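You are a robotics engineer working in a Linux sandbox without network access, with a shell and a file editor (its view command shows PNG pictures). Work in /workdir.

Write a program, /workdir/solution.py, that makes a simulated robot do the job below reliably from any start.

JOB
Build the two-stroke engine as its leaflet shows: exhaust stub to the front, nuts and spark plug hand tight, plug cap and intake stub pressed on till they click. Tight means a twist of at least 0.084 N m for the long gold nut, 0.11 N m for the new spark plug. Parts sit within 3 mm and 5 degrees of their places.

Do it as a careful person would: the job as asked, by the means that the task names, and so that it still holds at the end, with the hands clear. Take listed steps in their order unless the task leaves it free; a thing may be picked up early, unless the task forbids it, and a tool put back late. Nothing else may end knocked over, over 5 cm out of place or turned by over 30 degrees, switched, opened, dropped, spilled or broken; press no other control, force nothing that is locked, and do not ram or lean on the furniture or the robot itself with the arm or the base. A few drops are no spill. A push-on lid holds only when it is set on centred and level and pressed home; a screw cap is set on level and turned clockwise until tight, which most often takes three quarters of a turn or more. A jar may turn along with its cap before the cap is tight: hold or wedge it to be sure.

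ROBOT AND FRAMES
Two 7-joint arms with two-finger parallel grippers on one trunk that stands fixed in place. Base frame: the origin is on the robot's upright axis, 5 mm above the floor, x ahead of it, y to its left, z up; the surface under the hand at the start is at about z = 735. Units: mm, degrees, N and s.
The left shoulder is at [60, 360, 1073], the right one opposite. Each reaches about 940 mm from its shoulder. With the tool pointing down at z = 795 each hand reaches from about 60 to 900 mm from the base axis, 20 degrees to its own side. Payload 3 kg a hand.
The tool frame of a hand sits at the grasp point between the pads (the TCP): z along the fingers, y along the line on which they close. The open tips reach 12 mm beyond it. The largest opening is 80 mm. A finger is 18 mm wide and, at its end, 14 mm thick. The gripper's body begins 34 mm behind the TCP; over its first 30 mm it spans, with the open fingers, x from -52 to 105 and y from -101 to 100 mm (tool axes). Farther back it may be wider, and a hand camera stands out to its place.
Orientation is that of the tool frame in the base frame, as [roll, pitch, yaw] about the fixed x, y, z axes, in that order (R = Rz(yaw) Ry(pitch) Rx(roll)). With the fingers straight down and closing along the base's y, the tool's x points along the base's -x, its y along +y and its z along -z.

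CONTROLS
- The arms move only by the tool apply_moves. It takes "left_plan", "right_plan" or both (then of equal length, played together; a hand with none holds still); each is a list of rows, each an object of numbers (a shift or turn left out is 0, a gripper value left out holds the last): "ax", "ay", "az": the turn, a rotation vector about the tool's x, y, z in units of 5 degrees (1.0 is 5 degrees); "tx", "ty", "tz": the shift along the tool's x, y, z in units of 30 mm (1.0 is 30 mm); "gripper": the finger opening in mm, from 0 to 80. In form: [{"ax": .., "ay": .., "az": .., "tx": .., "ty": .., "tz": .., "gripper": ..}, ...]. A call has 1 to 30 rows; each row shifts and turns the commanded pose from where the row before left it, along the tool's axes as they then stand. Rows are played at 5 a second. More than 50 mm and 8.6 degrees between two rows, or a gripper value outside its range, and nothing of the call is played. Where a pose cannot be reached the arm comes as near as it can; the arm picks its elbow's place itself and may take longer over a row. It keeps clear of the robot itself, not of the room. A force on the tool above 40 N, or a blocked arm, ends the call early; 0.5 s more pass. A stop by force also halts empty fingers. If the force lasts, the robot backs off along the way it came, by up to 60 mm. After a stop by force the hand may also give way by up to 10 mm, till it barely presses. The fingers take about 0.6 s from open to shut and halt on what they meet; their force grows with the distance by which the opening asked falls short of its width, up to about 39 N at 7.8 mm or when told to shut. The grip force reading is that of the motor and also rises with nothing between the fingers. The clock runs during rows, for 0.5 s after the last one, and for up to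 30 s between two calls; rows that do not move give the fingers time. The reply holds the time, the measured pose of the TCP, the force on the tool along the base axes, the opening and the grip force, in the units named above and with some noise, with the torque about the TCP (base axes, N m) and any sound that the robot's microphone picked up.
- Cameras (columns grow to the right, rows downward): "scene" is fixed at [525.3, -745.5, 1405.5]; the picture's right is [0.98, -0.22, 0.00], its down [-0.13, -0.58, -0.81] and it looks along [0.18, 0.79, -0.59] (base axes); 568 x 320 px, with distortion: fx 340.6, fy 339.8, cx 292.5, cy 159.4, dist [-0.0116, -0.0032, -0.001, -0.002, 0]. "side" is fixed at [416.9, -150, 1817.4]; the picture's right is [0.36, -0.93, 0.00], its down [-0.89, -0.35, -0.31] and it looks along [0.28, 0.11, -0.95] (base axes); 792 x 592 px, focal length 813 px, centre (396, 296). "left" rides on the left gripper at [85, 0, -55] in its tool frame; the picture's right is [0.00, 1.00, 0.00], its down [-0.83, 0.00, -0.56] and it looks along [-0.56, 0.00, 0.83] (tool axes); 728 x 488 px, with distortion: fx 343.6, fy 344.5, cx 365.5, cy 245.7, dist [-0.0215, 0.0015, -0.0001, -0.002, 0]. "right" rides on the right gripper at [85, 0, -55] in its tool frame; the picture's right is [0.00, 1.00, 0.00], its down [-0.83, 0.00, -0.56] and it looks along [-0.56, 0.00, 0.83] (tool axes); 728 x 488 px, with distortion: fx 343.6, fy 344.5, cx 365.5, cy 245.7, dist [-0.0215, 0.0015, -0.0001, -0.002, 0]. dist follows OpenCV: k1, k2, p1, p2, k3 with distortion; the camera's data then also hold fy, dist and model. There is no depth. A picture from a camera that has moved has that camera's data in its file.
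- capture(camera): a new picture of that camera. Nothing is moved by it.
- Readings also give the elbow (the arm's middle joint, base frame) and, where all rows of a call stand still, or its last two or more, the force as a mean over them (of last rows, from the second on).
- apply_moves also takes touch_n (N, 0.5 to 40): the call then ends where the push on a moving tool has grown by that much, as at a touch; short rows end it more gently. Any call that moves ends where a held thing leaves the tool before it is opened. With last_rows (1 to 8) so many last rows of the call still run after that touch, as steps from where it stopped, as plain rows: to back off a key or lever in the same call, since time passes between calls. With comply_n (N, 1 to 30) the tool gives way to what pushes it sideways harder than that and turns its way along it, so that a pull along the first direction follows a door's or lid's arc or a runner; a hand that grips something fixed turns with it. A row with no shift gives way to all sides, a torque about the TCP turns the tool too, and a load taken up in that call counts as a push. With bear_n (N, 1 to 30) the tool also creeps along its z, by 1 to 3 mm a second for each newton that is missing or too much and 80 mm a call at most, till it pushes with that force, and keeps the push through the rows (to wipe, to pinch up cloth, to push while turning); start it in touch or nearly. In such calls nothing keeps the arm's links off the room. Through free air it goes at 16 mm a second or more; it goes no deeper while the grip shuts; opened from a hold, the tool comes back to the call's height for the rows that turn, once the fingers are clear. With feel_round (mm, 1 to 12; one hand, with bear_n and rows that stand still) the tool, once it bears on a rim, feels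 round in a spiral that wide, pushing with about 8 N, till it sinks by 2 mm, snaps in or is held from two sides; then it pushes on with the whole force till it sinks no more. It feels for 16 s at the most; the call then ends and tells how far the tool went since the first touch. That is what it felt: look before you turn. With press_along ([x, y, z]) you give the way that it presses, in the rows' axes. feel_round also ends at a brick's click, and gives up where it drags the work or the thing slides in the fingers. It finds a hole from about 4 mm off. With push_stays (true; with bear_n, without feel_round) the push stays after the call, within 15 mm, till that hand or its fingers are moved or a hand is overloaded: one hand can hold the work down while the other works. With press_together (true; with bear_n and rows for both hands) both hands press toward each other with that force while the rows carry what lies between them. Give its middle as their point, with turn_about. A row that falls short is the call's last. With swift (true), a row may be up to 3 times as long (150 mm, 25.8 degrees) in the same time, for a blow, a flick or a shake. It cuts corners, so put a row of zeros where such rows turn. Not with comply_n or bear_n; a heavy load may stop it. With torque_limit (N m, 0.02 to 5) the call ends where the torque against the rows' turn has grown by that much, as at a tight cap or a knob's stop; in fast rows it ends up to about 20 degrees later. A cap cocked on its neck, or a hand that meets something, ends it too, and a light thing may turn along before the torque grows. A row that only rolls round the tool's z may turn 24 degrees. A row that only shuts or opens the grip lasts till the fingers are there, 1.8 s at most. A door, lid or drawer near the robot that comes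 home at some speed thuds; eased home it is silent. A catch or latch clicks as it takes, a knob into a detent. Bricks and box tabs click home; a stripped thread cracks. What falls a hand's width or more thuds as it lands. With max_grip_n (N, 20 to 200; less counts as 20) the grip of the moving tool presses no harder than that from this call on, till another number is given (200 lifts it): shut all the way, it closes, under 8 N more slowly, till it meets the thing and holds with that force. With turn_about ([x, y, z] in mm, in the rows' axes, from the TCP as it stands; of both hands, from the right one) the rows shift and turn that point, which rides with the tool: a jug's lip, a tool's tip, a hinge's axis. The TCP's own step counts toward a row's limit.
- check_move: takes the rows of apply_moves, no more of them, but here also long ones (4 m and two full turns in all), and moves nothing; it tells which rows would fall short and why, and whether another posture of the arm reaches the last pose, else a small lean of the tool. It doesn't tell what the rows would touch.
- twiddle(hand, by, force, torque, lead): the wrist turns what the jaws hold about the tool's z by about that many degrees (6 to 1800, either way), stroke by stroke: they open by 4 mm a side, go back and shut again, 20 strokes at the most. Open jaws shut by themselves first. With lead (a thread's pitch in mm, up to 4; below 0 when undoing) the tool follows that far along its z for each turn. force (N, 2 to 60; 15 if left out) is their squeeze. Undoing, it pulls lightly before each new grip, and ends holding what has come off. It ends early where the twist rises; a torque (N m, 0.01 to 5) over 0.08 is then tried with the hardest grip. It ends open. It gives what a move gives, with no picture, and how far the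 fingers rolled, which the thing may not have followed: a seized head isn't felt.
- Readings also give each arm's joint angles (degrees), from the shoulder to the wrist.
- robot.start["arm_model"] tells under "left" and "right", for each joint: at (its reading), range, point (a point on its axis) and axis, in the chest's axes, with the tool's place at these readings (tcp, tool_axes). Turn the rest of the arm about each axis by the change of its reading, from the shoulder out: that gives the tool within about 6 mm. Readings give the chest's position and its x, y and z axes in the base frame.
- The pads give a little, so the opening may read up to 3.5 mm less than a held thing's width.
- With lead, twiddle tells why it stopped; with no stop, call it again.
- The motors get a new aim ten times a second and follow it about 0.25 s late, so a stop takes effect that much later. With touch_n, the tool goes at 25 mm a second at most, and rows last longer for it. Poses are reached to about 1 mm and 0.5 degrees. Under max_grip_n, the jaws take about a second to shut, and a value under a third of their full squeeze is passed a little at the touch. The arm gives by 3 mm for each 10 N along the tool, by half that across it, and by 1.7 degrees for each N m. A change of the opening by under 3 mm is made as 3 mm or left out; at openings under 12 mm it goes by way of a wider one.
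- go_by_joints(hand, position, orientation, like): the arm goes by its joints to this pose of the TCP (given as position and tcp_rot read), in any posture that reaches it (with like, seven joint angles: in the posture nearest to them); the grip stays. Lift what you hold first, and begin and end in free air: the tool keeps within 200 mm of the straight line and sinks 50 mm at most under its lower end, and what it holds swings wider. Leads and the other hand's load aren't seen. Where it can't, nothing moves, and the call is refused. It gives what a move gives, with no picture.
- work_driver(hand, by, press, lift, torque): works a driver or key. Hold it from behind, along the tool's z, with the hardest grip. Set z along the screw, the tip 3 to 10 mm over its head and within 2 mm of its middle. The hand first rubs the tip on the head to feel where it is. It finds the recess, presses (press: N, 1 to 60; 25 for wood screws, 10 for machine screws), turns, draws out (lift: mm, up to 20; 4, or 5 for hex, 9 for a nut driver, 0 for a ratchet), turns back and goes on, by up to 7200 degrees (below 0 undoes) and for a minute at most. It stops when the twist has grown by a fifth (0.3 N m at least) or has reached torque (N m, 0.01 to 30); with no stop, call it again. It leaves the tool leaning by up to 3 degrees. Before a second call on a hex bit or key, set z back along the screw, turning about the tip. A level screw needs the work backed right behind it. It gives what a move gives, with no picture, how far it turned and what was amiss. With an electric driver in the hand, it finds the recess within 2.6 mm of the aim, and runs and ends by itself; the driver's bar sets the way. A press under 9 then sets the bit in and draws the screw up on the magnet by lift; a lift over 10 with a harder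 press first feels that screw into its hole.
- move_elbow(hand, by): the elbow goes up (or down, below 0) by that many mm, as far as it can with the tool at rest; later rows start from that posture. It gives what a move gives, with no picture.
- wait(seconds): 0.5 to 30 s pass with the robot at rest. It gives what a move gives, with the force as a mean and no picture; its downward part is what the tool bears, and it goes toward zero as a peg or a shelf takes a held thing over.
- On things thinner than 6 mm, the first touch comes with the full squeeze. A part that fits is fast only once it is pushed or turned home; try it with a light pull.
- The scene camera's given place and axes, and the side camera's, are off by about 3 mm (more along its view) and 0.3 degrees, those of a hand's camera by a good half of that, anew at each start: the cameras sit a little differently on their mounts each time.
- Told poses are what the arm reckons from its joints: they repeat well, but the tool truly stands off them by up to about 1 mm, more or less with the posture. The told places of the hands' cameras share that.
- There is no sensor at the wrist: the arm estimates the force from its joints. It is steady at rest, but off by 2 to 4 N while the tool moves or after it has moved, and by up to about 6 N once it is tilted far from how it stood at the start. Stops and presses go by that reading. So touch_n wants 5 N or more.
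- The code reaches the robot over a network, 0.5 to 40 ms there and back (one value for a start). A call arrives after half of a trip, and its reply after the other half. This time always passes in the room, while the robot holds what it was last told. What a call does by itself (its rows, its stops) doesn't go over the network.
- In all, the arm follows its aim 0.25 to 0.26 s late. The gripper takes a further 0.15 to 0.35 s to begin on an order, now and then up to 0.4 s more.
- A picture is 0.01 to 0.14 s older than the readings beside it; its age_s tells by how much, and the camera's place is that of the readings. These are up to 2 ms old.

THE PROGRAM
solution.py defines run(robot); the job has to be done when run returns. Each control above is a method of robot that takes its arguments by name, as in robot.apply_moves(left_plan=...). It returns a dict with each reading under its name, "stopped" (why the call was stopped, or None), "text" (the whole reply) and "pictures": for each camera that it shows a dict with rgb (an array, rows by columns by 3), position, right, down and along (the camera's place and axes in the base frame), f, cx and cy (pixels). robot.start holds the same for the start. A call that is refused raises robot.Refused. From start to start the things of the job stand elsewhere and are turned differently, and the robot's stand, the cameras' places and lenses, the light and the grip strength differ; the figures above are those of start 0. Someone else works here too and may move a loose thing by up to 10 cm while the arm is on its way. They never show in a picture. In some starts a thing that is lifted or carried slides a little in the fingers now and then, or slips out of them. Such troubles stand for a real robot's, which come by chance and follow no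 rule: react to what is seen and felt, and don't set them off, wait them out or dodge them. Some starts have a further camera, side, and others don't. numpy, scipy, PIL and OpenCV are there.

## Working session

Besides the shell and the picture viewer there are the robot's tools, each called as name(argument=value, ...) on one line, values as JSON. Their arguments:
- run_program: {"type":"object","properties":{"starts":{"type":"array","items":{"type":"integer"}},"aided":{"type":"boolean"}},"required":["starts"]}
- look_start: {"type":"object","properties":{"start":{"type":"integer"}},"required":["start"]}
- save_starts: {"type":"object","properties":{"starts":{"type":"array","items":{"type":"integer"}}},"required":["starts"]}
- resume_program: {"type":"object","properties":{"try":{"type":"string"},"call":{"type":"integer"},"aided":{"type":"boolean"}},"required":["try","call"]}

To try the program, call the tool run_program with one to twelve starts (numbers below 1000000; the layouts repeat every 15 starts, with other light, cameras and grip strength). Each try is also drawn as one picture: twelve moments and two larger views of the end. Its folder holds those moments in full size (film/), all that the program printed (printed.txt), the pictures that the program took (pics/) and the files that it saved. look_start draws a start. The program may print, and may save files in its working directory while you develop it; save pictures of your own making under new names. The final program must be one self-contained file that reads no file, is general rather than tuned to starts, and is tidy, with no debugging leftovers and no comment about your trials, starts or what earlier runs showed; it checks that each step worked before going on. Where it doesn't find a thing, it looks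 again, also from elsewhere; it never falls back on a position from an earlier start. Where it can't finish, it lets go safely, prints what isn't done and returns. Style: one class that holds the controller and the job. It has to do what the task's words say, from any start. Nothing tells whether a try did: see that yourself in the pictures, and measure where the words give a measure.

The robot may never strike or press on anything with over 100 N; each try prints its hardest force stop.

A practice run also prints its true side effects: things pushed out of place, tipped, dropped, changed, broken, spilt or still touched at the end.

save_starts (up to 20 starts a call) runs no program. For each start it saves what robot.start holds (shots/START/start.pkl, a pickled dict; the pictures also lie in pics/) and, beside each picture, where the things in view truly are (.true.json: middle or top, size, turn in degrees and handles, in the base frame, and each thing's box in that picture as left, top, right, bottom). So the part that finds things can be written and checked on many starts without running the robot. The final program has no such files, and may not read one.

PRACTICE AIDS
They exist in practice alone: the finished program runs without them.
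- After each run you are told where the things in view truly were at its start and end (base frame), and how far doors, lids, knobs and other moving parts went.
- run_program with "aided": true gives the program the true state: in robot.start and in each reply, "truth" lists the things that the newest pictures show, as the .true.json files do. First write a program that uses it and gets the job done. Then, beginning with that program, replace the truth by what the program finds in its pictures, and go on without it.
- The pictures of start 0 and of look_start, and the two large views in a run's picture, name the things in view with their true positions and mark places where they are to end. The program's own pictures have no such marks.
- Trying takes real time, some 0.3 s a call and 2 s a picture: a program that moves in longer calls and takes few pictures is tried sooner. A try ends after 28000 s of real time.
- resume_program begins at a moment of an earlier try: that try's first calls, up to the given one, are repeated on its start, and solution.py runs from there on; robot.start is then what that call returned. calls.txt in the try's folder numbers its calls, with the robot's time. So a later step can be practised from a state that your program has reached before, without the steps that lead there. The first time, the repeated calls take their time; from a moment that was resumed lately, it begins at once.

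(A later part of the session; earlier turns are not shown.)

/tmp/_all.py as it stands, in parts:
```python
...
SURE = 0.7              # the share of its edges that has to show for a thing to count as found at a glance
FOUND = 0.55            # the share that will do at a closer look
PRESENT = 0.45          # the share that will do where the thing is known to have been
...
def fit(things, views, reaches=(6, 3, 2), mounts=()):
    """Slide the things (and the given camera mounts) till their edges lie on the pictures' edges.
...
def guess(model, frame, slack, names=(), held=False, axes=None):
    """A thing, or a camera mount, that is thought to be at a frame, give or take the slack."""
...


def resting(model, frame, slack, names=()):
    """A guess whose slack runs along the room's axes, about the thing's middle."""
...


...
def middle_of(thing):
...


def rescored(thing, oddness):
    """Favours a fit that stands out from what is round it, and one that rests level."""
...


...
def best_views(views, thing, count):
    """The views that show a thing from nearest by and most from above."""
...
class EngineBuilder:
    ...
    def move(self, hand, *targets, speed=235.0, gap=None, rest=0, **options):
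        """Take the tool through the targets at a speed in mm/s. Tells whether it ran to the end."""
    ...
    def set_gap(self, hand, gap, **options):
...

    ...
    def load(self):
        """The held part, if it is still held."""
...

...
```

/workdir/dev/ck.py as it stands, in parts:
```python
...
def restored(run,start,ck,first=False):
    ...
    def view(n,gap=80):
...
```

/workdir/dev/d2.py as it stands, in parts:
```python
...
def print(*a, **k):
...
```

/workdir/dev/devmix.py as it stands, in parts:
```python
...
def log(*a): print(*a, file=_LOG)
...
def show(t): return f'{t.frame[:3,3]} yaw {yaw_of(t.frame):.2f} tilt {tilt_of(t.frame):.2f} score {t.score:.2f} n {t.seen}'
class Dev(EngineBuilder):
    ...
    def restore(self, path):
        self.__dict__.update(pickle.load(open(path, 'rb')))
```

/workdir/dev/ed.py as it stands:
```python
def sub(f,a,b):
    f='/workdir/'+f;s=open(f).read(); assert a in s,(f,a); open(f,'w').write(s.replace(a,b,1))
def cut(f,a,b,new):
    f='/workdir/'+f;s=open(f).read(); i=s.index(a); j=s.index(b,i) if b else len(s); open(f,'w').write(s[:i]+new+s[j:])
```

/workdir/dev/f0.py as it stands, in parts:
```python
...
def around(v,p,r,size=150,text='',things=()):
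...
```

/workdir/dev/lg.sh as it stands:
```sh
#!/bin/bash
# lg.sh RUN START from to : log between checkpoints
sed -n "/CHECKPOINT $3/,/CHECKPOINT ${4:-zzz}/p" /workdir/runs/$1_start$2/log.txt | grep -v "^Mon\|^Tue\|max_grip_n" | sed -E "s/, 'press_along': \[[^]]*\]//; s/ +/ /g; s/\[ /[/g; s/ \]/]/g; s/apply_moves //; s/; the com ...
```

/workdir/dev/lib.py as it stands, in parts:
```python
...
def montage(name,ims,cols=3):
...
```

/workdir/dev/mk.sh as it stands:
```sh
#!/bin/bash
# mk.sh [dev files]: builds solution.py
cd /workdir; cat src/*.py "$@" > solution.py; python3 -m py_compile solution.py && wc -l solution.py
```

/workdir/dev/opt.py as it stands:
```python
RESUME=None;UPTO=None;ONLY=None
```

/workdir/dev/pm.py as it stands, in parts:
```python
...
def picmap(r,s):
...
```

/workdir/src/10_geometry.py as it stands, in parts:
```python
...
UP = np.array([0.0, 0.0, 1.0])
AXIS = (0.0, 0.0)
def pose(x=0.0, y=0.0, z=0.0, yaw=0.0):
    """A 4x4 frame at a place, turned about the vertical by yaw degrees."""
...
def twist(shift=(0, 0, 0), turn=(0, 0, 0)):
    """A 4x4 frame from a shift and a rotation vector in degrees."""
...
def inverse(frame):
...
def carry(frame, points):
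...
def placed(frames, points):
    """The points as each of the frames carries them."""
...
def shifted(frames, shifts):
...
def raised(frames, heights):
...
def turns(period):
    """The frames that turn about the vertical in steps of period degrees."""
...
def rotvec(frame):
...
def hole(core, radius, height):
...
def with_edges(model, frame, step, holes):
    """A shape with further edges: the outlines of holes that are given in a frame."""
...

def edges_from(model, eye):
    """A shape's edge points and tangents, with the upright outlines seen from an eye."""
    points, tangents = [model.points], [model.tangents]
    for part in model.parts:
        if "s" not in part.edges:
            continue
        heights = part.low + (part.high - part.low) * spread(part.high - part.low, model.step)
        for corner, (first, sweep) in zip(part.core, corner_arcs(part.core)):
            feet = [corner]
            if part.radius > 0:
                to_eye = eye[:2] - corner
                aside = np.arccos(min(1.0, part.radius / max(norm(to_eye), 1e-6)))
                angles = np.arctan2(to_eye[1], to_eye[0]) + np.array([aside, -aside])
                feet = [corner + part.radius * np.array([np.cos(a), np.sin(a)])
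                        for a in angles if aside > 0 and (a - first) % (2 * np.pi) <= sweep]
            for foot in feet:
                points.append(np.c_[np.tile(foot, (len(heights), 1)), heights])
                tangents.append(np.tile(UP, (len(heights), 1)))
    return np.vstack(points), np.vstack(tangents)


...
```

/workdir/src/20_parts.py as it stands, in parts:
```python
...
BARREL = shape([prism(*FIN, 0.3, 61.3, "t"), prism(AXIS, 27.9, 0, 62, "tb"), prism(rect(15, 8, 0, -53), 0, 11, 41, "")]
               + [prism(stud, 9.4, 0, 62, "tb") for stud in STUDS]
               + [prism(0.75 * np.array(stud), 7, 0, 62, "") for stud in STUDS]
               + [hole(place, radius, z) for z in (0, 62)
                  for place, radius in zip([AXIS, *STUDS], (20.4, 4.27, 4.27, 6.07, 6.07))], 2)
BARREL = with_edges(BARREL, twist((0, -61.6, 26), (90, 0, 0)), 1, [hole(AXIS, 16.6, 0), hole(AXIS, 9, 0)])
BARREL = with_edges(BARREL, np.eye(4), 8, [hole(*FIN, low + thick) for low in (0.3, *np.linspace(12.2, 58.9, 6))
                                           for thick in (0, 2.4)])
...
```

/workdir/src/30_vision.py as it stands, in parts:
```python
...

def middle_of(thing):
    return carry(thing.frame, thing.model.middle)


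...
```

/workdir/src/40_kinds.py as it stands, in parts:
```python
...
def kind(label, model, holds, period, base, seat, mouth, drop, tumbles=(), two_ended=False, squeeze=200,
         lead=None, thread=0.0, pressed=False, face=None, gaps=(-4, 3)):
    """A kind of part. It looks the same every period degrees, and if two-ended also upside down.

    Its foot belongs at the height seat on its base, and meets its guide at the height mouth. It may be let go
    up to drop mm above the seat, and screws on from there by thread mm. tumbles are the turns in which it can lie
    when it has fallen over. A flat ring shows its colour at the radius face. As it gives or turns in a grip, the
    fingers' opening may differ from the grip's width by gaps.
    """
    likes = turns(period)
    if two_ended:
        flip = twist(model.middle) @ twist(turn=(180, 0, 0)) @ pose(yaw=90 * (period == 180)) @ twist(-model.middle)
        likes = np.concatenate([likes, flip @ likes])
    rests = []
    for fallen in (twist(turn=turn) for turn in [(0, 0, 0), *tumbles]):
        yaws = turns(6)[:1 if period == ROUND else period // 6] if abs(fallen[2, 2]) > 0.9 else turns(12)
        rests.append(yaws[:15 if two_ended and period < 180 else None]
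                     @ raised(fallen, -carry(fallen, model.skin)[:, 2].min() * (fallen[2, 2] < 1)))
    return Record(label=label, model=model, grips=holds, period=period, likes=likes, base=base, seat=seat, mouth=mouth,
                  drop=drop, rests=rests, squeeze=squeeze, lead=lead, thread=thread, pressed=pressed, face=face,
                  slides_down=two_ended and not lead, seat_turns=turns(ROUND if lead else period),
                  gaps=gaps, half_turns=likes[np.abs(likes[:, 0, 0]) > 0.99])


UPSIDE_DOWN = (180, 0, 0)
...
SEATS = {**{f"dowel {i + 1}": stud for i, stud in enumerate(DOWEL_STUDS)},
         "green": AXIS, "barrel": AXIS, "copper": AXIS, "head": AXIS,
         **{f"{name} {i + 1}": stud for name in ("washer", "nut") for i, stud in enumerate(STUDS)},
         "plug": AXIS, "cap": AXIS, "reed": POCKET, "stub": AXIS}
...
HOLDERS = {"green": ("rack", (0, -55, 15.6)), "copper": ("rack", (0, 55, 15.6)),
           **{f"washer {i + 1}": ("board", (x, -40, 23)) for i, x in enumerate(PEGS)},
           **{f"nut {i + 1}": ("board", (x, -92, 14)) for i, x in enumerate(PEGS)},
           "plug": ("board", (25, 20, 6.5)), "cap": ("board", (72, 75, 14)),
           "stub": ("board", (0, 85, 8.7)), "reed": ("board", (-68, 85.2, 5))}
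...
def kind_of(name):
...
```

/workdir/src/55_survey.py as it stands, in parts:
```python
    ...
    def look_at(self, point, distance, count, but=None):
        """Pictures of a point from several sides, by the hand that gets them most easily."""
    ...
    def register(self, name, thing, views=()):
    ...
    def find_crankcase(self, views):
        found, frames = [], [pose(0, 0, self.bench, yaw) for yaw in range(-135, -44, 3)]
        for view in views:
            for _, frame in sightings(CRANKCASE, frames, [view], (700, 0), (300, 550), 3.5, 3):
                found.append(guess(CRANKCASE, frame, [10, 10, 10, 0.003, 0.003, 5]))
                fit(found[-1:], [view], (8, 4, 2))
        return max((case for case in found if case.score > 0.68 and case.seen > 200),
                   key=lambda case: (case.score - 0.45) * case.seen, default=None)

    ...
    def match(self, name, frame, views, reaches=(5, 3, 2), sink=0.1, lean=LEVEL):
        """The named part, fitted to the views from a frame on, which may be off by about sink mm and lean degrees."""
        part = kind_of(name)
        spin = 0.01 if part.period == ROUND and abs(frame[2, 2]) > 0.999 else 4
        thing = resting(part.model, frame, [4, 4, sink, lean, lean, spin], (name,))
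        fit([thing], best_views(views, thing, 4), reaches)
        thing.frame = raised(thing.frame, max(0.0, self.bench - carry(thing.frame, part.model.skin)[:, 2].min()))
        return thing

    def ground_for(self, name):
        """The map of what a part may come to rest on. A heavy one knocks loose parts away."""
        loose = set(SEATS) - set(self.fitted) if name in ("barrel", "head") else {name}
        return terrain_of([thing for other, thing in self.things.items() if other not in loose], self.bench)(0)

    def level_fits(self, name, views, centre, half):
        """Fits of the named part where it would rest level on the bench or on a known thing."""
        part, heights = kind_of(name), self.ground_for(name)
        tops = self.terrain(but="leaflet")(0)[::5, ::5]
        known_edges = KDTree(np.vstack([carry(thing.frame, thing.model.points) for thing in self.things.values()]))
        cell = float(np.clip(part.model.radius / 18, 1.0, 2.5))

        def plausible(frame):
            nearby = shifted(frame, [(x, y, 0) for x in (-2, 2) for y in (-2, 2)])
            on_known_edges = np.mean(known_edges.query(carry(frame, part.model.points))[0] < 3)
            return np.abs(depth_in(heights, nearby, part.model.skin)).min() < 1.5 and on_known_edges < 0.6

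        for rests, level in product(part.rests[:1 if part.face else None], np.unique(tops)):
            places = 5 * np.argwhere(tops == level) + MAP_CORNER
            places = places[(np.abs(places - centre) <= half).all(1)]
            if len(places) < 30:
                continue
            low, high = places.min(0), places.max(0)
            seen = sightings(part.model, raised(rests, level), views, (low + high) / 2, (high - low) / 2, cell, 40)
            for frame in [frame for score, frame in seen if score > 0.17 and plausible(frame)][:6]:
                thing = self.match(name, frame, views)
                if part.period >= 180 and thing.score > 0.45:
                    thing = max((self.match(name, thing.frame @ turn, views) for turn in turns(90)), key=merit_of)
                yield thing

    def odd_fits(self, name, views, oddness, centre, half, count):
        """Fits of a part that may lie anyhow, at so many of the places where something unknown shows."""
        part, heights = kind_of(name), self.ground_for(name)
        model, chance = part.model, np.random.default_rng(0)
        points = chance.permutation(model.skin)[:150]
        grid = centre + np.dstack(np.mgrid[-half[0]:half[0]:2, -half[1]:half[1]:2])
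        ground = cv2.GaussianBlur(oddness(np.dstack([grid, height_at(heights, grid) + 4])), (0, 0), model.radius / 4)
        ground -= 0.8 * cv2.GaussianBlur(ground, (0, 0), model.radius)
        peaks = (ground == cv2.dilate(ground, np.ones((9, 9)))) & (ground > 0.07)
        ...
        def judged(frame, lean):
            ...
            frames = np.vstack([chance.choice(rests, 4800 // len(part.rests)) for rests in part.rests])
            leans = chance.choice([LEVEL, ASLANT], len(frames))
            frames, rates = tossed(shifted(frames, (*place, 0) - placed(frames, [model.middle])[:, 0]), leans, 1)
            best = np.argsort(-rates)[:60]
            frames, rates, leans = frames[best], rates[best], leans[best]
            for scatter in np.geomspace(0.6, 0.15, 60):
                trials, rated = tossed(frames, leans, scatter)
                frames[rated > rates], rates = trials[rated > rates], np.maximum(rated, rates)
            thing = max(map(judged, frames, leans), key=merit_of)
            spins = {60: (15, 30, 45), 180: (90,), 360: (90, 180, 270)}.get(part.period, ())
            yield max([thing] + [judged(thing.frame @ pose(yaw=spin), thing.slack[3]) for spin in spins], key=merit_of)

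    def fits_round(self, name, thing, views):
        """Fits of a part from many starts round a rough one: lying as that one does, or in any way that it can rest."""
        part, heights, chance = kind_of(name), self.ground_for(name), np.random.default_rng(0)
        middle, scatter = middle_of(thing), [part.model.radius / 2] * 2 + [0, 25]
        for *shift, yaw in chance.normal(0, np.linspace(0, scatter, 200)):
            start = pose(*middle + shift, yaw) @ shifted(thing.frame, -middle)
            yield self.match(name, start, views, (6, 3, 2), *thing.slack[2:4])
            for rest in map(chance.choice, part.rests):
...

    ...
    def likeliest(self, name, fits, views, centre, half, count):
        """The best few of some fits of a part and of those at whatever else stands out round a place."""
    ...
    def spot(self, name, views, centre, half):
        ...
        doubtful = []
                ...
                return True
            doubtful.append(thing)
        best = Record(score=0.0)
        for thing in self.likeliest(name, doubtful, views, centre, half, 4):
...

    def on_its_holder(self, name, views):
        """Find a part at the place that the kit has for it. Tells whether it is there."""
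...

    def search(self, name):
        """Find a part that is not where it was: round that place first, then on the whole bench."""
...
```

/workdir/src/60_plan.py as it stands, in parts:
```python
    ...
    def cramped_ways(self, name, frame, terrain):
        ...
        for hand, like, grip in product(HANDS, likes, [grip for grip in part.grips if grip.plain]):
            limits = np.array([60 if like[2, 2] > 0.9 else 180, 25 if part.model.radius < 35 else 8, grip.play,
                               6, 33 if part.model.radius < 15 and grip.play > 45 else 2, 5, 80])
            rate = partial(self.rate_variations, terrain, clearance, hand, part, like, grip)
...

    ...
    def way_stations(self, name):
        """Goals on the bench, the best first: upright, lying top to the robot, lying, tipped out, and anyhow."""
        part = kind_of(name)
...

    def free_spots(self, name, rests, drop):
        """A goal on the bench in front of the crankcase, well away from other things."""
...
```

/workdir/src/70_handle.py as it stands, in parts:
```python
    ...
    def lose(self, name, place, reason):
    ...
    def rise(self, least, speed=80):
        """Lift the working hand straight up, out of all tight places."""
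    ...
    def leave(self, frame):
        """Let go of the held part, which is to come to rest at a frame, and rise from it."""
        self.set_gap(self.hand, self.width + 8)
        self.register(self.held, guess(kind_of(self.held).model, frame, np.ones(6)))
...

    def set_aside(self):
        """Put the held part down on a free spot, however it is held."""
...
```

```bash
cd /workdir && export OMP_NUM_THREADS=1 && python3 - <<'E'
exec(open('dev/ed.py').read())
f='src/40_kinds.py'
sub(f,'''    rests = []
    for fallen''','''    spins = {60: (15, 30, 45), 180: (90,), 360: (90, 180, 270)}.get(period, ())
    twins = [pose(yaw=spin) for spin in (0, *spins)]        # the turns that a picture hardly tells apart
    twins += [twin @ twist(2 * model.middle * UP, UPSIDE_DOWN) for twin in twins if model is BARREL]
    rests = []
    for fallen''')
sub(f,'''        rests.append(yaws[:15 if two_ended and period < 180 else None]
                     @ raised(fallen, -carry(fallen, model.skin)[:, 2].min() * (fallen[2, 2] < 1)))
''','''        fallen = grounded(model, fallen) if fallen[2, 2] < 1 else fallen
        rests.append(yaws[:15 if two_ended and period < 180 else None] @ fallen)
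''')
sub(f,"gaps=gaps, half_turns","gaps=gaps, twins=twins, half_turns")
sub('src/10_geometry.py','def edges_from','''def grounded(model, frames):
    """The frames, raised or lowered till the shape's lowest point is at height 0."""
    return raised(frames, -placed(frames, model.skin)[..., 2].min(-1))


def edges_from''')
f='src/55_survey.py'
sub(f,"thing.frame @ turn, views) for turn in turns(90))","thing.frame @ twin, views) for twin in part.twins)")
cut(f,"            spins = {60","    def fits_round","""            yield max([thing] + [judged(thing.frame @ twin, thing.slack[3]) for twin in part.twins], key=merit_of)

""")
f='src/60_plan.py'
sub(f,'''            limits = np.array([60 if like[2, 2] > 0.9 else 180, 25 if part.model.radius < 35 else 8, grip.play,
''','''            limits = np.array([18 if part.model is BARREL else 60 if like[2, 2] > 0.9 else 180,
                               25 if part.model.radius < 35 else 8, grip.play,
''')
cut(f,'        """Goals on the bench','    def free_spots','''        """Goals on the bench, the best first: upright, ready to be stood up, lying, tipped out, and anyhow."""
        part = kind_of(name)
        fallen = np.array([turn @ rests[0] @ half for rests in part.rests[1:] for turn in turns(45)
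                           for half in part.half_turns]).reshape(-1, 4, 4)
        lying = fallen[fallen[:, 2, 2] > -0.9]
        ready = lying[lying[:, 0, 2] < -0.6]
        if part.model is BARREL:        # on an edge of its foot, from where it tips upright by itself
            ready = grounded(BARREL, np.vstack(turns(45)[:, None] @ twist(turn=(0, 42, 0)) @ turns(90)))
        choices = (turns(30), 4), (ready, 4), (lying, 4), (lying, 28), (fallen, 4)
        return [self.free_spots(name, frames, drop) for frames, drop in choices if len(frames)]

''')
f='src/70_handle.py'
cut(f,'        self.set_gap(self.hand, self.width + 8)','    def set_aside','''        name, model = self.held, kind_of(self.held).model
        self.set_gap(self.hand, self.width + 8)
        self.register(name, guess(model, frame, np.ones(6)))
        self.held = None
        if model is BARREL and frame[2, 2] < 0.9:
            self.move(self.hand, self.aim[self.hand] @ pose(z=-70), speed=30)
            self.lose(name, frame[:3, 3], "it had to be turned over")
        self.rise(35)

''')
E
cat > dev/x3.py <<'E'
exec(open('/workdir/dev/f0.py').read())
from multiprocessing import Pool
def job(d):
    run,st=d.split('/')[-1].split('_start');ck=int(re.search(r'CHECKPOINT survey call (\d+)',open(d+'/log.txt').read())[1])
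    s=restored(run,st,ck);old=s.things['barrel'];s.things={k:v for k,v in s.things.items() if k not in SEATS or k in HOLDERS}
    V=[s.view(c) for c in sorted(picmap(run,st)[0]) if c<=ck][:14];s.first_views=[];s.first_places={}
    for t in s.level_fits('barrel',V,s.things['crankcase'].frame[:2,3]-(0,50),(350,520)):
        if t.score>SURE and t.seen>len(BARREL.points): break
    return f'{run}:{st} {t.score:.2f}/{t.seen} d{(t.frame-old.frame)[:3,3]} r{rotvec(inverse(old.frame)@t.frame)} '+str(np.sort([s.match('barrel',t.frame@w,V).score for w in kind_of('barrel').twins])[::-1][:3])
print(len(BARREL.points),len(BARREL.skin))
with Pool(2) as p: print('\n'.join(p.map(job,sorted(glob.glob('/workdir/runs/03[24]_start*')),1)))
E
python3 dev/x3.py
```

```text
1549 1836
032:100 0.87/3050 d[ 0.14  0.34 -0.02] r[0.03 0.04 0.11] [0.87 0.86 0.72]
032:101 0.92/3114 d[0.09 0.02 0.18] r[0.   0.01 0.02] [0.92 0.86 0.73]
032:104 0.84/3292 d[-0.19  0.08  0.57] r[ 0.08  0.01 -0.18] [0.84 0.75 0.68]
032:105 0.89/3068 d[-0.05  0.47  0.5 ] r[ 0.03 -0.05 -0.08] [0.89 0.85 0.72]
032:106 0.87/3264 d[-0.28  0.03 -0.02] r[0.01 0.03 0.01] [0.87 0.79 0.73]
032:107 0.87/3052 d[-0.01  0.08  0.01] r[ 0.04 -0.   -0.05] [0.87 0.77 0.69]
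032:108 0.91/2732 d[-0.45 -0.18 -0.21] r[-0.05  0.01 -0.06] [0.91 0.81 0.77]
032:110 0.87/3372 d[-0.11  0.1  -0.19] r[-0.02 -0.02 -0.01] [0.87 0.8  0.75]
032:112 0.88/3021 d[ 0.02  0.59 -0.35] r[-0.02 -0.    0.01] [0.88 0.81 0.69]
032:114 0.89/2971 d[-0.02  0.23 -0.  ] r[0.08 0.03 0.11] [0.9  0.83 0.73]
032:115 0.92/2619 d[ 0.4   0.52 -0.03] r[ 0.07  0.02 -0.01] [0.92 0.85 0.74]
032:130 0.90/2637 d[-0.32  0.28  0.28] r[0.01 0.03 0.03] [0.9  0.84 0.74]
034:200 0.86/3327 d[ 0.09 -0.01 -0.29] r[-0.02 -0.    0.01] [0.86 0.78 0.75]
034:201 0.90/2868 d[ 0.02  0.02 -0.02] r[0.02 0.01 0.03] [0.9  0.86 0.77]
034:202 0.87/3130 d[-0.21  0.14  0.29] r[ 0.01  0.02 -0.01] [0.87 0.79 0.68]
034:203 0.92/3159 d[ 0.26  0.22 -0.07] r[ 0.04 -0.02 -0.06] [0.92 0.83 0.73]
034:204 0.81/2974 d[0.13 0.13 0.2 ] r[0.05 0.01 0.11] [0.81 0.76 0.7 ]
034:205 0.93/2584 d[-0.22  0.24  0.22] r[ 0.03  0.06 -0.03] [0.93 0.86 0.74]
034:206 0.81/3129 d[ 0.22 -0.03 -0.36] r[ 0.   -0.03 -0.08] [0.81 0.75 0.69]
034:207 0.94/3254 d[ 0.04  0.01 -0.25] r[0.01 0.05 0.07] [0.94 0.84 0.74]
034:208 0.90/2950 d[0.23 0.39 0.02] r[0.03 0.04 0.05] [0.9  0.84 0.74]
034:209 0.89/3287 d[ 0.14  0.25 -0.16] r[ 0.03 -0.02 -0.05] [0.89 0.8  0.72]
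```

```bash
cd /workdir && export OMP_NUM_THREADS=1 && cat > dev/x6.py <<'E'
exec(open('/workdir/dev/f0.py').read())
s=restored('034',207,251);T=np.array([540,60,778.])
V=[s.view(c) for c in (279,254,285,317)]
R=[]
for f in np.vstack(kind_of('barrel').rests[1:3]):
    t=resting(BARREL,shifted(f,T-carry(f,BARREL.middle)),[5,5,3,3,3,5]);fit([t],V[:3],(8,4,2));R.append(t)
t=max(R,key=merit_of);fit([t],V,(2,2));print(show(t))
for r in (12,13,14,16.6):
  o=''
  for z in np.arange(-12,1.1,1):
    m=pickle.loads(pickle.dumps(BARREL));m.points=m.tangents=np.zeros((0,3));m=with_edges(m,twist((0,-61.6,26),(90,0,0)),1,[hole(AXIS,r,z)])
    g=guess(m,t.frame,[1e-3]*6);fit([g],V,(2,));o+=f' {z:.0f}:{g.score:.2f}'
  print(r,o)
s=restored('032',100,int(re.search(r'CHECKPOINT survey call (\d+)',open('/workdir/runs/032_start100/log.txt').read())[1]));t=s.things['barrel']
V=[s.view(c) for c in sorted(picmap('032',100)[0])[:14]]
montage('a',[around(v,middle_of(t),80,200,'',[t]) for v in best_views(V,t,6)],6)
E
python3 dev/x6.py
```

```text
[507.79  54.89 777.98] yaw -69.10 tilt 90.02 score 0.86 n 2661
12  -12:0.00 -11:0.00 -10:0.00 -9:0.00 -8:0.00 -7:0.00 -6:0.00 -5:0.00 -4:0.00 -3:0.00 -2:0.00 -1:0.00 0:0.51 1:0.37
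13  -12:0.00 -11:0.00 -10:0.00 -9:0.00 -8:0.00 -7:0.00 -6:0.00 -5:0.00 -4:0.00 -3:0.00 -2:0.00 -1:0.00 0:0.47 1:0.40
14  -12:0.00 -11:0.00 -10:0.00 -9:0.00 -8:0.00 -7:0.00 -6:0.00 -5:0.00 -4:0.00 -3:0.00 -2:0.00 -1:0.00 0:0.46 1:0.52
16.6  -12:0.18 -11:0.15 -10:0.08 -9:0.05 -8:0.12 -7:0.28 -6:0.43 -5:0.78 -4:0.66 -3:0.27 -2:0.15 -1:0.47 0:0.86 1:0.62
```

View /workdir/view/a.png

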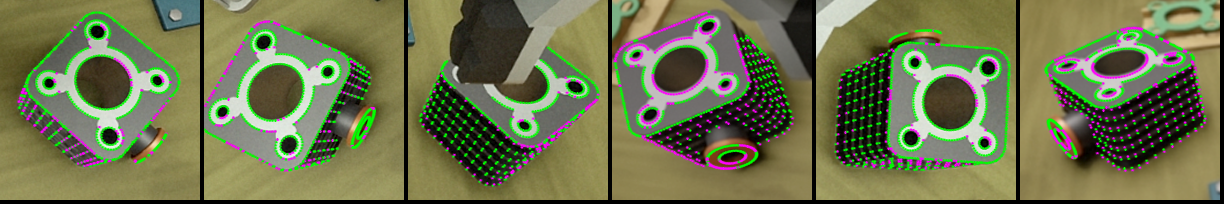

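```bash
cd /workdir && export OMP_NUM_THREADS=1 && python3 - <<'E'
exec(open('dev/ed.py').read())
sub('src/20_parts.py',"(90, 0, 0)), 1, [hole(AXIS, 16.6, 0), hole(AXIS, 9, 0)])","(90, 0, 0)), 1,\n                    [hole(AXIS, 16.6, 0), hole(AXIS, 16.6, -4.7), hole(AXIS, 9, 0)])       # the exhaust stub")
sub('src/30_vision.py','def middle_of','''def evidence_for(thing):
    return (thing.score - 0.45) * thing.seen


def middle_of''')
f='src/55_survey.py'
sub(f,'''        return max((case for case in found if case.score > 0.68 and case.seen > 200),
                   key=lambda case: (case.score - 0.45) * case.seen, default=None)''','''        return max((case for case in found if case.score > 0.68 and case.seen > 200), key=evidence_for, default=None)''')
sub(f,"for twin in part.twins), key=merit_of)","for twin in part.twins), key=evidence_for)")
sub('dev/x3.py',"s.match('barrel',t.frame@w,V).score","int(evidence_for(s.match('barrel',t.frame@w,V)))")
sub('dev/x3.py',"d{(t.frame-old.frame)[:3,3]} r{rotvec(inverse(old.frame)@t.frame)}","r{norm(rotvec(inverse(old.frame)@t.frame)):.1f}")
E
python3 dev/x3.py | paste - -
```

```text
1653 1836	032:100 0.87/3141 r0.1 [1315 1061  635]
032:101 0.92/3204 r0.0 [1505 1257  739]	032:104 0.84/3387 r0.2 [1305  967  653]
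032:105 0.89/3160 r0.1 [1387 1246  726]	032:106 0.87/3360 r0.0 [1420 1086  757]
032:107 0.88/3136 r0.0 [1335  980  660]	032:108 0.91/2777 r0.1 [1289 1195  748]
032:110 0.87/3439 r0.0 [1445 1168  882]	032:112 0.88/3123 r0.0 [1330 1115  621]
032:114 0.89/3097 r0.1 [1368 1130  679]	032:115 0.92/2678 r0.1 [1249 1058  651]
032:130 0.90/2696 r0.0 [1208 1014  639]	034:200 0.87/3395 r0.0 [1413 1073  900]
034:201 0.90/2926 r0.0 [1312 1244  803]	034:202 0.88/3232 r0.0 [1375 1040  607]
034:203 0.92/3253 r0.1 [1510 1182  758]	034:204 0.81/3078 r0.1 [1108  945  631]
034:205 0.92/2642 r0.1 [1446 1066  687]	034:206 0.81/3218 r0.1 [1160  917  623]
034:207 0.94/3350 r0.1 [1639 1209  774]	034:208 0.90/3002 r0.1 [1349 1119  741]
034:209 0.89/3383 r0.1 [1477 1140  767]	
```

```bash
cd /workdir && export OMP_NUM_THREADS=1 && python3 - <<'E'
exec(open('dev/ed.py').read())
f='src/55_survey.py'
sub(f,"fit([thing], best_views(views, thing, 4), reaches)","fit([thing], best_views(views, thing, 8 if part.model is BARREL else 4), reaches)")
sub(f,"for twin in part.twins], key=merit_of)","for twin in part.twins], key=evidence_for)")
E
python3 dev/x3.py | paste - -
```

```text
1653 1836	032:100 0.86/4946 r0.1 [2013 1813 1053]
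032:101 0.93/3931 r0.0 [1881 1710 1019]	032:104 0.82/4941 r0.3 [1812 1320  958]
032:105 0.88/4774 r0.1 [2076 1588 1059]	032:106 0.85/4089 r0.0 [1626 1320  866]
032:107 0.88/3922 r0.1 [1689 1279  866]	032:108 0.86/4549 r0.1 [1862 1349 1015]
032:110 0.83/6410 r0.1 [2463 1947 1578]	032:112 0.87/4384 r0.1 [1824 1304  921]
032:114 0.88/5691 r0.2 [2465 1930 1146]	032:115 0.92/4997 r0.1 [2358 2105 1180]
032:130 0.82/5430 r0.1 [2028 1632 1098]	034:200 0.85/6345 r0.1 [2548 1964 1655]
034:201 0.89/4263 r0.1 [1879 1517 1195]	034:202 0.88/4515 r0.0 [1933 1346  924]
034:203 0.91/5058 r0.1 [2321 1784 1181]	034:204 0.78/5724 r0.1 [1879 1533 1011]
034:205 0.92/4808 r0.1 [2488 2047 1282]	034:206 0.81/4476 r0.0 [1614 1240  967]
034:207 0.94/4000 r0.1 [1959 1567  949]	034:208 0.89/5323 r0.1 [2328 1936 1326]
034:209 0.87/4918 r0.1 [2063 1539 1081]	
```

```bash
cd /workdir && export OMP_NUM_THREADS=1 && python3 - <<'E'
exec(open('dev/ed.py').read())
f='src/55_survey.py'
sub(f,"    def ground_for",'''    def best_twin(self, name, thing, views):
        """Of the turns of a fitted part that look much alike, the one that the views bear out best."""
        return max((self.match(name, thing.frame @ twin, views, (5, 3, 2), *thing.slack[2:4])
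                    for twin in kind_of(name).twins), key=evidence_for)

    def ground_for''')
cut(f,"                if part.period >= 180 and thing.score","    def odd_fits",'''                yield self.best_twin(name, thing, views) if part.period >= 180 and thing.score > PRESENT else thing

''')
cut(f,"            thing = max(map(judged","    def fits_round",'''            yield rescored(self.best_twin(name, max(map(judged, frames, leans), key=merit_of), views), oddness)

''')
cut(f,"        best = Record(score=0.0)","    def on_its_holder",'''        best, seen_in = Record(score=0.0), views
        for thing in self.likeliest(name, doubtful, views, centre, half, 4):
            if best.score > SURE + 0.1:
                break
            middle, reach = middle_of(thing), thing.model.radius + 15
            closer = self.look_at(middle, min(95 + 2 * reach, 190), 2)
            for again in self.likeliest(name, self.fits_round(name, thing, closer), closer, middle[:2], [reach] * 2, 1):
                best, seen_in = (again, closer) if again.score > best.score else (best, seen_in)
        if best.score > FOUND - 0.05:
            self.register(name, self.best_twin(name, best, seen_in + views) if best.model is BARREL else best, views)
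        return name in self.things

''')
E
echo "RESUME='/workdir/runs/034_start207/ck251.pkl';UPTO=5;ONLY=None" > dev/opt.py; python3 - <<'E'
exec(open('/workdir/dev/ed.py').read())
sub('dev/devmix.py',"        self.__dict__.update(pickle.load(open(path, 'rb')))","""        self.__dict__.update(pickle.load(open(path, 'rb')))
        for n, t in self.things.items(): t.model = kind_of(n).model if n in SEATS else t.model""")
E
dev/mk.sh dev/devmix.py dev/opt.py dev/j1.py
```

```text
2073 solution.py
```

resume_program(try="034_start207", call=251)

```text
start 207: the program ran to its end; ended at 718 s after 183 calls; force stops 0; side effects: none; picture: runs/035_start207/film.png
truly, at the start (base frame, mm): green base gasket middle [699.0, 389.0, 750.0], turned -95.0 degrees; copper head gasket middle [809.0, 379.0, 750.0], turned -95.0 degrees; finned cylinder barrel middle [464.0, 47.0, 764.0], turned 3.0 degrees; small finned head middle [729.0, 246.0, 746.0], turned -49.0 degrees; hollow dowel middle [815.0, -37.0, 740.0], turned 30.0 degrees; hollow dowel middle [801.0, -75.0, 740.0], turned 149.0 degrees; thick black washer middle [567.0, -128.0, 757.0], turned -87.0 degrees; thick black washer middle [569.0, -177.0, 757.0], turned -87.0 degrees; thick black washer middle [572.0, -227.0, 757.0], turned -87.0 degrees; thick black washer middle [575.0, -277.0, 757.0], turned -87.0 degrees; reed valve middle [776.0, 106.0, 749.0], turned -169.0 degrees; long gold nut middle [515.0, -130.0, 756.0], turned -87.0 degrees; long gold nut middle [517.0, -180.0, 756.0], turned -87.0 degrees; long gold nut middle [520.0, -230.0, 756.0], turned -87.0 degrees; long gold nut middle [523.0, -280.0, 756.0], turned -87.0 degrees; new spark plug middle [632.0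, -224.0, 772.0], turned -87.0 degrees
truly, at the end (base frame, mm): green base gasket middle [653.0, 61.0, 826.0], turned -91.0 degrees; copper head gasket middle [653.0, 60.0, 889.0], turned 179.0 degrees; finned cylinder barrel middle [644.0, 61.0, 857.0], turned -92.0 degrees; small finned head middle [729.0, 246.0, 746.0], turned -49.0 degrees; hollow dowel middle [626.0, 89.0, 827.0], turned -25.0 degrees; hollow dowel middle [681.0, 32.0, 827.0], turned -160.0 degrees; thick black washer middle [567.0, -128.0, 757.0], turned -87.0 degrees; thick black washer middle [569.0, -177.0, 757.0], turned -87.0 degrees; thick black washer middle [572.0, -227.0, 757.0], turned -87.0 degrees; thick black washer middle [575.0, -277.0, 757.0], turned -87.0 degrees; reed valve middle [520.0, 227.0, 749.0], turned 81.0 degrees; long gold nut middle [515.0, -130.0, 756.0], turned -87.0 degrees; long gold nut middle [517.0, -180.0, 756.0], turned -87.0 degrees; long gold nut middle [520.0, -230.0, 756.0], turned -87.0 degrees; long gold nut middle [523.0, -280.0, 756.0], turned -87.0 degrees; new spark plug middle [632.0, -224.0, 772.0], turned -87.0 degrees
The cylinder barrel: it had to be turned over.
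The cylinder barrel: it slipped out of the fingers.
The copper head gasket: it slipped out of the fingers.
fitted 5
```

```bash
cd /workdir && W=150 dev/lg.sh 035 207 barrel | grep -v " joints \|TRUE\|CHECKP" | head -60
```

```text
 spot #266 barrel [507.46 54.36 779.04] yaw 27.58 tilt 89.90 score 0.84 n 3445
PLAN barrel right c16 det2 tilt 20 grip 90 w61.5 yaw -64 turn 7 span 581 open 72 44s
 at [507.46 54.36 779.04] yaw 27.58 tilt 89.90 score 0.84 n 3445 turn err -0.6
 hold #278 [11.02 31.16 -33.84] r[77.76 54.03 -53.9] 0.82/389 LOOSE 61.9
 hold #283 [11.01 31.04 -33.82] r[77.75 54.07 -53.89] 0.86/391 firm 61.9
 hold #287 [11. 31.06 -33.8] r[77.76 54.12 -53.9] 0.84/391 firm 61.9
 line_up ([40. -185. 29.62] r[-0.41 42. 1.08], drop 0.0)
 #288 right {touch_n: 6} p[468.2, 29.3, 809.9] F[0.4, 0.2, -5.7] gap 61.9/29.3 row 4: TOUCH
 lower True 8.0 [-0.31 -0.31 0.74] r[-0.03 -0.25 -0.03]
 LOSE #291 barrel [467.02 23.66 762.33] []
PRINT The cylinder barrel: it had to be turned over.
 spot #301 barrel [478.39 20.26 733.03] yaw -104.33 tilt 0.02 score 0.88 n 2650
PLAN barrel left c0 det0 tilt 0 grip 0 w26.5 yaw 166 turn 67 span 444 open 38 1s
 at [478.25 20.92 733.28] yaw -104.20 tilt 0.12 score 0.87 n 2292 
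 #317 left {} p[486.3, 53.4, 827.5] F[0.1, 0.3, -1.8] gap 0.0/21.6 row 5: the held thing left the tool
 LOSE #318 barrel [486.3 53.4 827.5] []
PRINT The cylinder barrel: it slipped out of the fingers.
 spot #327 barrel [479.69 21.87 732.92] yaw -104.44 tilt 0.06 score 0.93 n 2726
PLAN barrel right c0 det0 tilt 0 grip 0 w26.5 yaw -104 turn -15 span 468 open 38 1s
 at [479.09 21.69 733.14] yaw -104.58 tilt 0.12 score 0.91 n 2075 
 hold #341 [0.41 -30.69 -62.06] r[0.15 0. -179.08] 0.72/634 firm 24.1
 hold #345 [0.46 -30.54 -62.08] r[0.15 0.16 -179.17] 0.76/633 firm 24.1
 hold #354 [0.52 -30.5 -62.1] r[0.17 0.26 -179.26] 0.81/633 firm 24.1
 line_up ([-0.26 -0.23 92.94] r[0. -0. -0.13], drop 0.0)
 #356 right {touch_n: 6} p[622.2, 61.1, 888.6] F[-0.6, -1.0, -6.0] gap 24.1/29.4 row 25: TOUCH
 lower True 3.0 [-0.4 0.36 0.97] r[0.04 0.31 -0.2]
 guide #360 h -0.2 [-0.21 0.24 93.75] r[0.07 -0.16 -0.78] 0.90/653
PLAN copper left c0 det0 tilt 0 grip 0 w64 yaw 175 turn 39 span 670 open 76 0s
 at [808.48 379.81 748.11] yaw -94.68 tilt 0.02 score 0.88 n 939 
 hold #374 [-0.27 0.15 -9.28] r[-0.02 -0.26 -89.56] 0.83/283 firm 63.0
 #376 left {} p[443.6, 104.4, 860.5] F[-0.3, -0.9, -1.8] gap 42.5/0.0 row 25: the held thing left the tool
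 LOSE #377 copper [443.6 103.9 860.8] []
PRINT The copper head gasket: it slipped out of the fingers.
 spot #389 copper [457.21 115.91 732.89] yaw -1.51 tilt 0.01 score 0.92 n 939
PLAN copper right c1 det0 tilt 0 grip 0 w64 yaw -92 turn -7 span 545 open 76 0s
 at [456.65 116.52 732.74] yaw -1.58 tilt 0.04 score 0.90 n 939 
 hold #409 [-0.58 0.05 -12.31] r[0.13 -0.02 -90.05] 0.85/282 LOOSE 63.0
 hold #413 [-0.58 0.05 -12.31] r[0.07 0.01 -90.07] 0.82/282 firm 63.0
 hold #422 [-0.58 0.05 -12.31] r[0.04 0.04 -90.06] 0.83/282 firm 63.0
 line_up ([-0.02 0.73 155.42] r[0. -0. -0.01], drop 5.7)
 lower True 38.0 [0.11 0.36 5.66] r[0.2 -0.24 0.08]
 ring #428 True [4.97 4.35 3.83] [4.64 3.96 3.42] 
PRINT fitted 5
```

```bash
cd /workdir && ls runs/032_start130/ck2*.pkl && echo "RESUME='/workdir/runs/032_start130/ck262.pkl';UPTO=6;ONLY=None" > dev/opt.py && dev/mk.sh dev/devmix.py dev/opt.py dev/j1.py
```

```text
runs/032_start130/ck231.pkl
runs/032_start130/ck262.pkl
2073 solution.py
```

resume_program(try="032_start130", call=262)

```text
start 130: the program ran to its end; ended at 671 s after 86 calls; force stops 0; side effects: none; picture: runs/036_start130/film.png
truly, at the start (base frame, mm): green base gasket middle [580.0, 348.0, 756.0], turned -82.0 degrees; copper head gasket middle [689.0, 363.0, 756.0], turned -82.0 degrees; finned cylinder barrel middle [553.0, 180.0, 770.0], turned -44.0 degrees; small finned head middle [715.0, 217.0, 752.0], turned 122.0 degrees; hollow dowel middle [788.0, 66.0, 747.0], turned 26.0 degrees; hollow dowel middle [851.0, 38.0, 747.0], turned -85.0 degrees; thick black washer middle [770.0, -179.0, 764.0], turned -83.0 degrees; thick black washer middle [776.0, -229.0, 764.0], turned -83.0 degrees; thick black washer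 middle [782.0, -278.0, 764.0], turned -83.0 degrees; thick black washer middle [789.0, -328.0, 764.0], turned -83.0 degrees; reed valve middle [868.0, -22.0, 756.0], turned -165.0 degrees; long gold nut middle [718.0, -185.0, 762.0], turned -83.0 degrees; long gold nut middle [725.0, -235.0, 762.0], turned -83.0 degrees; long gold nut middle [731.0, -285.0, 762.0], turned -83.0 degrees; long gold nut middle [737.0, -334.0, 762.0], turned -83.0 degrees; new spark plug middle [842.0, -271.0, 778.0], turned -83.0 degrees
truly, at the end (base frame, mm): green base gasket middle [704.0, 34.0, 832.0], turned -78.0 degrees; copper head gasket middle [704.0, 35.0, 895.0], turned -78.0 degrees; finned cylinder barrel middle [695.0, 32.0, 864.0], turned -78.0 degrees; small finned head middle [704.0, 35.0, 909.0], turned 102.0 degrees; hollow dowel middle [737.0, 13.0, 834.0], turned -164.0 degrees; hollow dowel middle [671.0, 56.0, 835.0], turned 33.0 degrees; thick black washer middle [770.0, -179.0, 764.0], turned -83.0 degrees; thick black washer middle [776.0, -229.0, 764.0], turned -83.0 degrees; thick black washer middle [782.0, -278.0, 764.0], turned -83.0 degrees; thick black washer middle [789.0, -328.0, 764.0], turned -83.0 degrees; reed valve middle [885.0, -14.0, 750.0], turned -122.0 degrees; long gold nut middle [718.0, -185.0, 762.0], turned -83.0 degrees; long gold nut middle [725.0, -235.0, 762.0], turned -83.0 degrees; long gold nut middle [731.0, -285.0, 762.0], turned -83.0 degrees; long gold nut middle [737.0, -334.0, 762.0], turned -83.0 degrees; new spark plug middle [842.0, -271.0, 778.0], turned -83.0 degrees
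fitted 6
```

```bash
cd /workdir && W=170 dev/lg.sh 036 130 barrel copper | grep -v " joints \|TRUE\|CHECKP" | head -24; echo "RESUME=None;UPTO=None;ONLY=None" > dev/opt.py && dev/mk.sh dev/devmix.py dev/opt.py dev/j1.py
```

```text
PLAN barrel left c0 det0 tilt 0 grip 0 w26.5 yaw 136 turn 24 span 434 open 38 1s
 at [559.41 185.94 739.7] yaw -43.85 tilt 0.04 score 0.89 n 2062 
 hold #275 [-0.43 30.17 -62.39] r[-0.06 0.22 0.74] 0.92/637 firm 24.2
 hold #280 [-0.44 30.14 -62.41] r[-0.08 0.21 0.75] 0.90/637 firm 24.2
 hold #286 [-0.44 30.14 -62.43] r[-0.08 0.21 0.73] 0.90/637 firm 24.2
 line_up ([-0.24 0.15 95.12] r[0. 0. -0.31], drop 0.0)
 #288 left {touch_n: 6} p[674.1, 27.8, 905.2] F[-0.5, 0.3, -4.9] gap 24.2/36.3 row 25: TOUCH
 #289 left {bear_n: 9, feel_round: 3} p[674.0, 27.9, 895.2] F[2.0, 0.1, -4.9] gap 24.2/35.8 the left tool went since the first touch: [-0.4, 0.3, -10.1] | row 5: it sank 
 lower True 3.0 [-0.39 0.25 -1.74] r[0.33 0.41 0.32]
 guide #294 h 0.3 [0.07 0.21 94.29] r[0.05 -0.02 -0.2] 0.92/649
2073 solution.py
```

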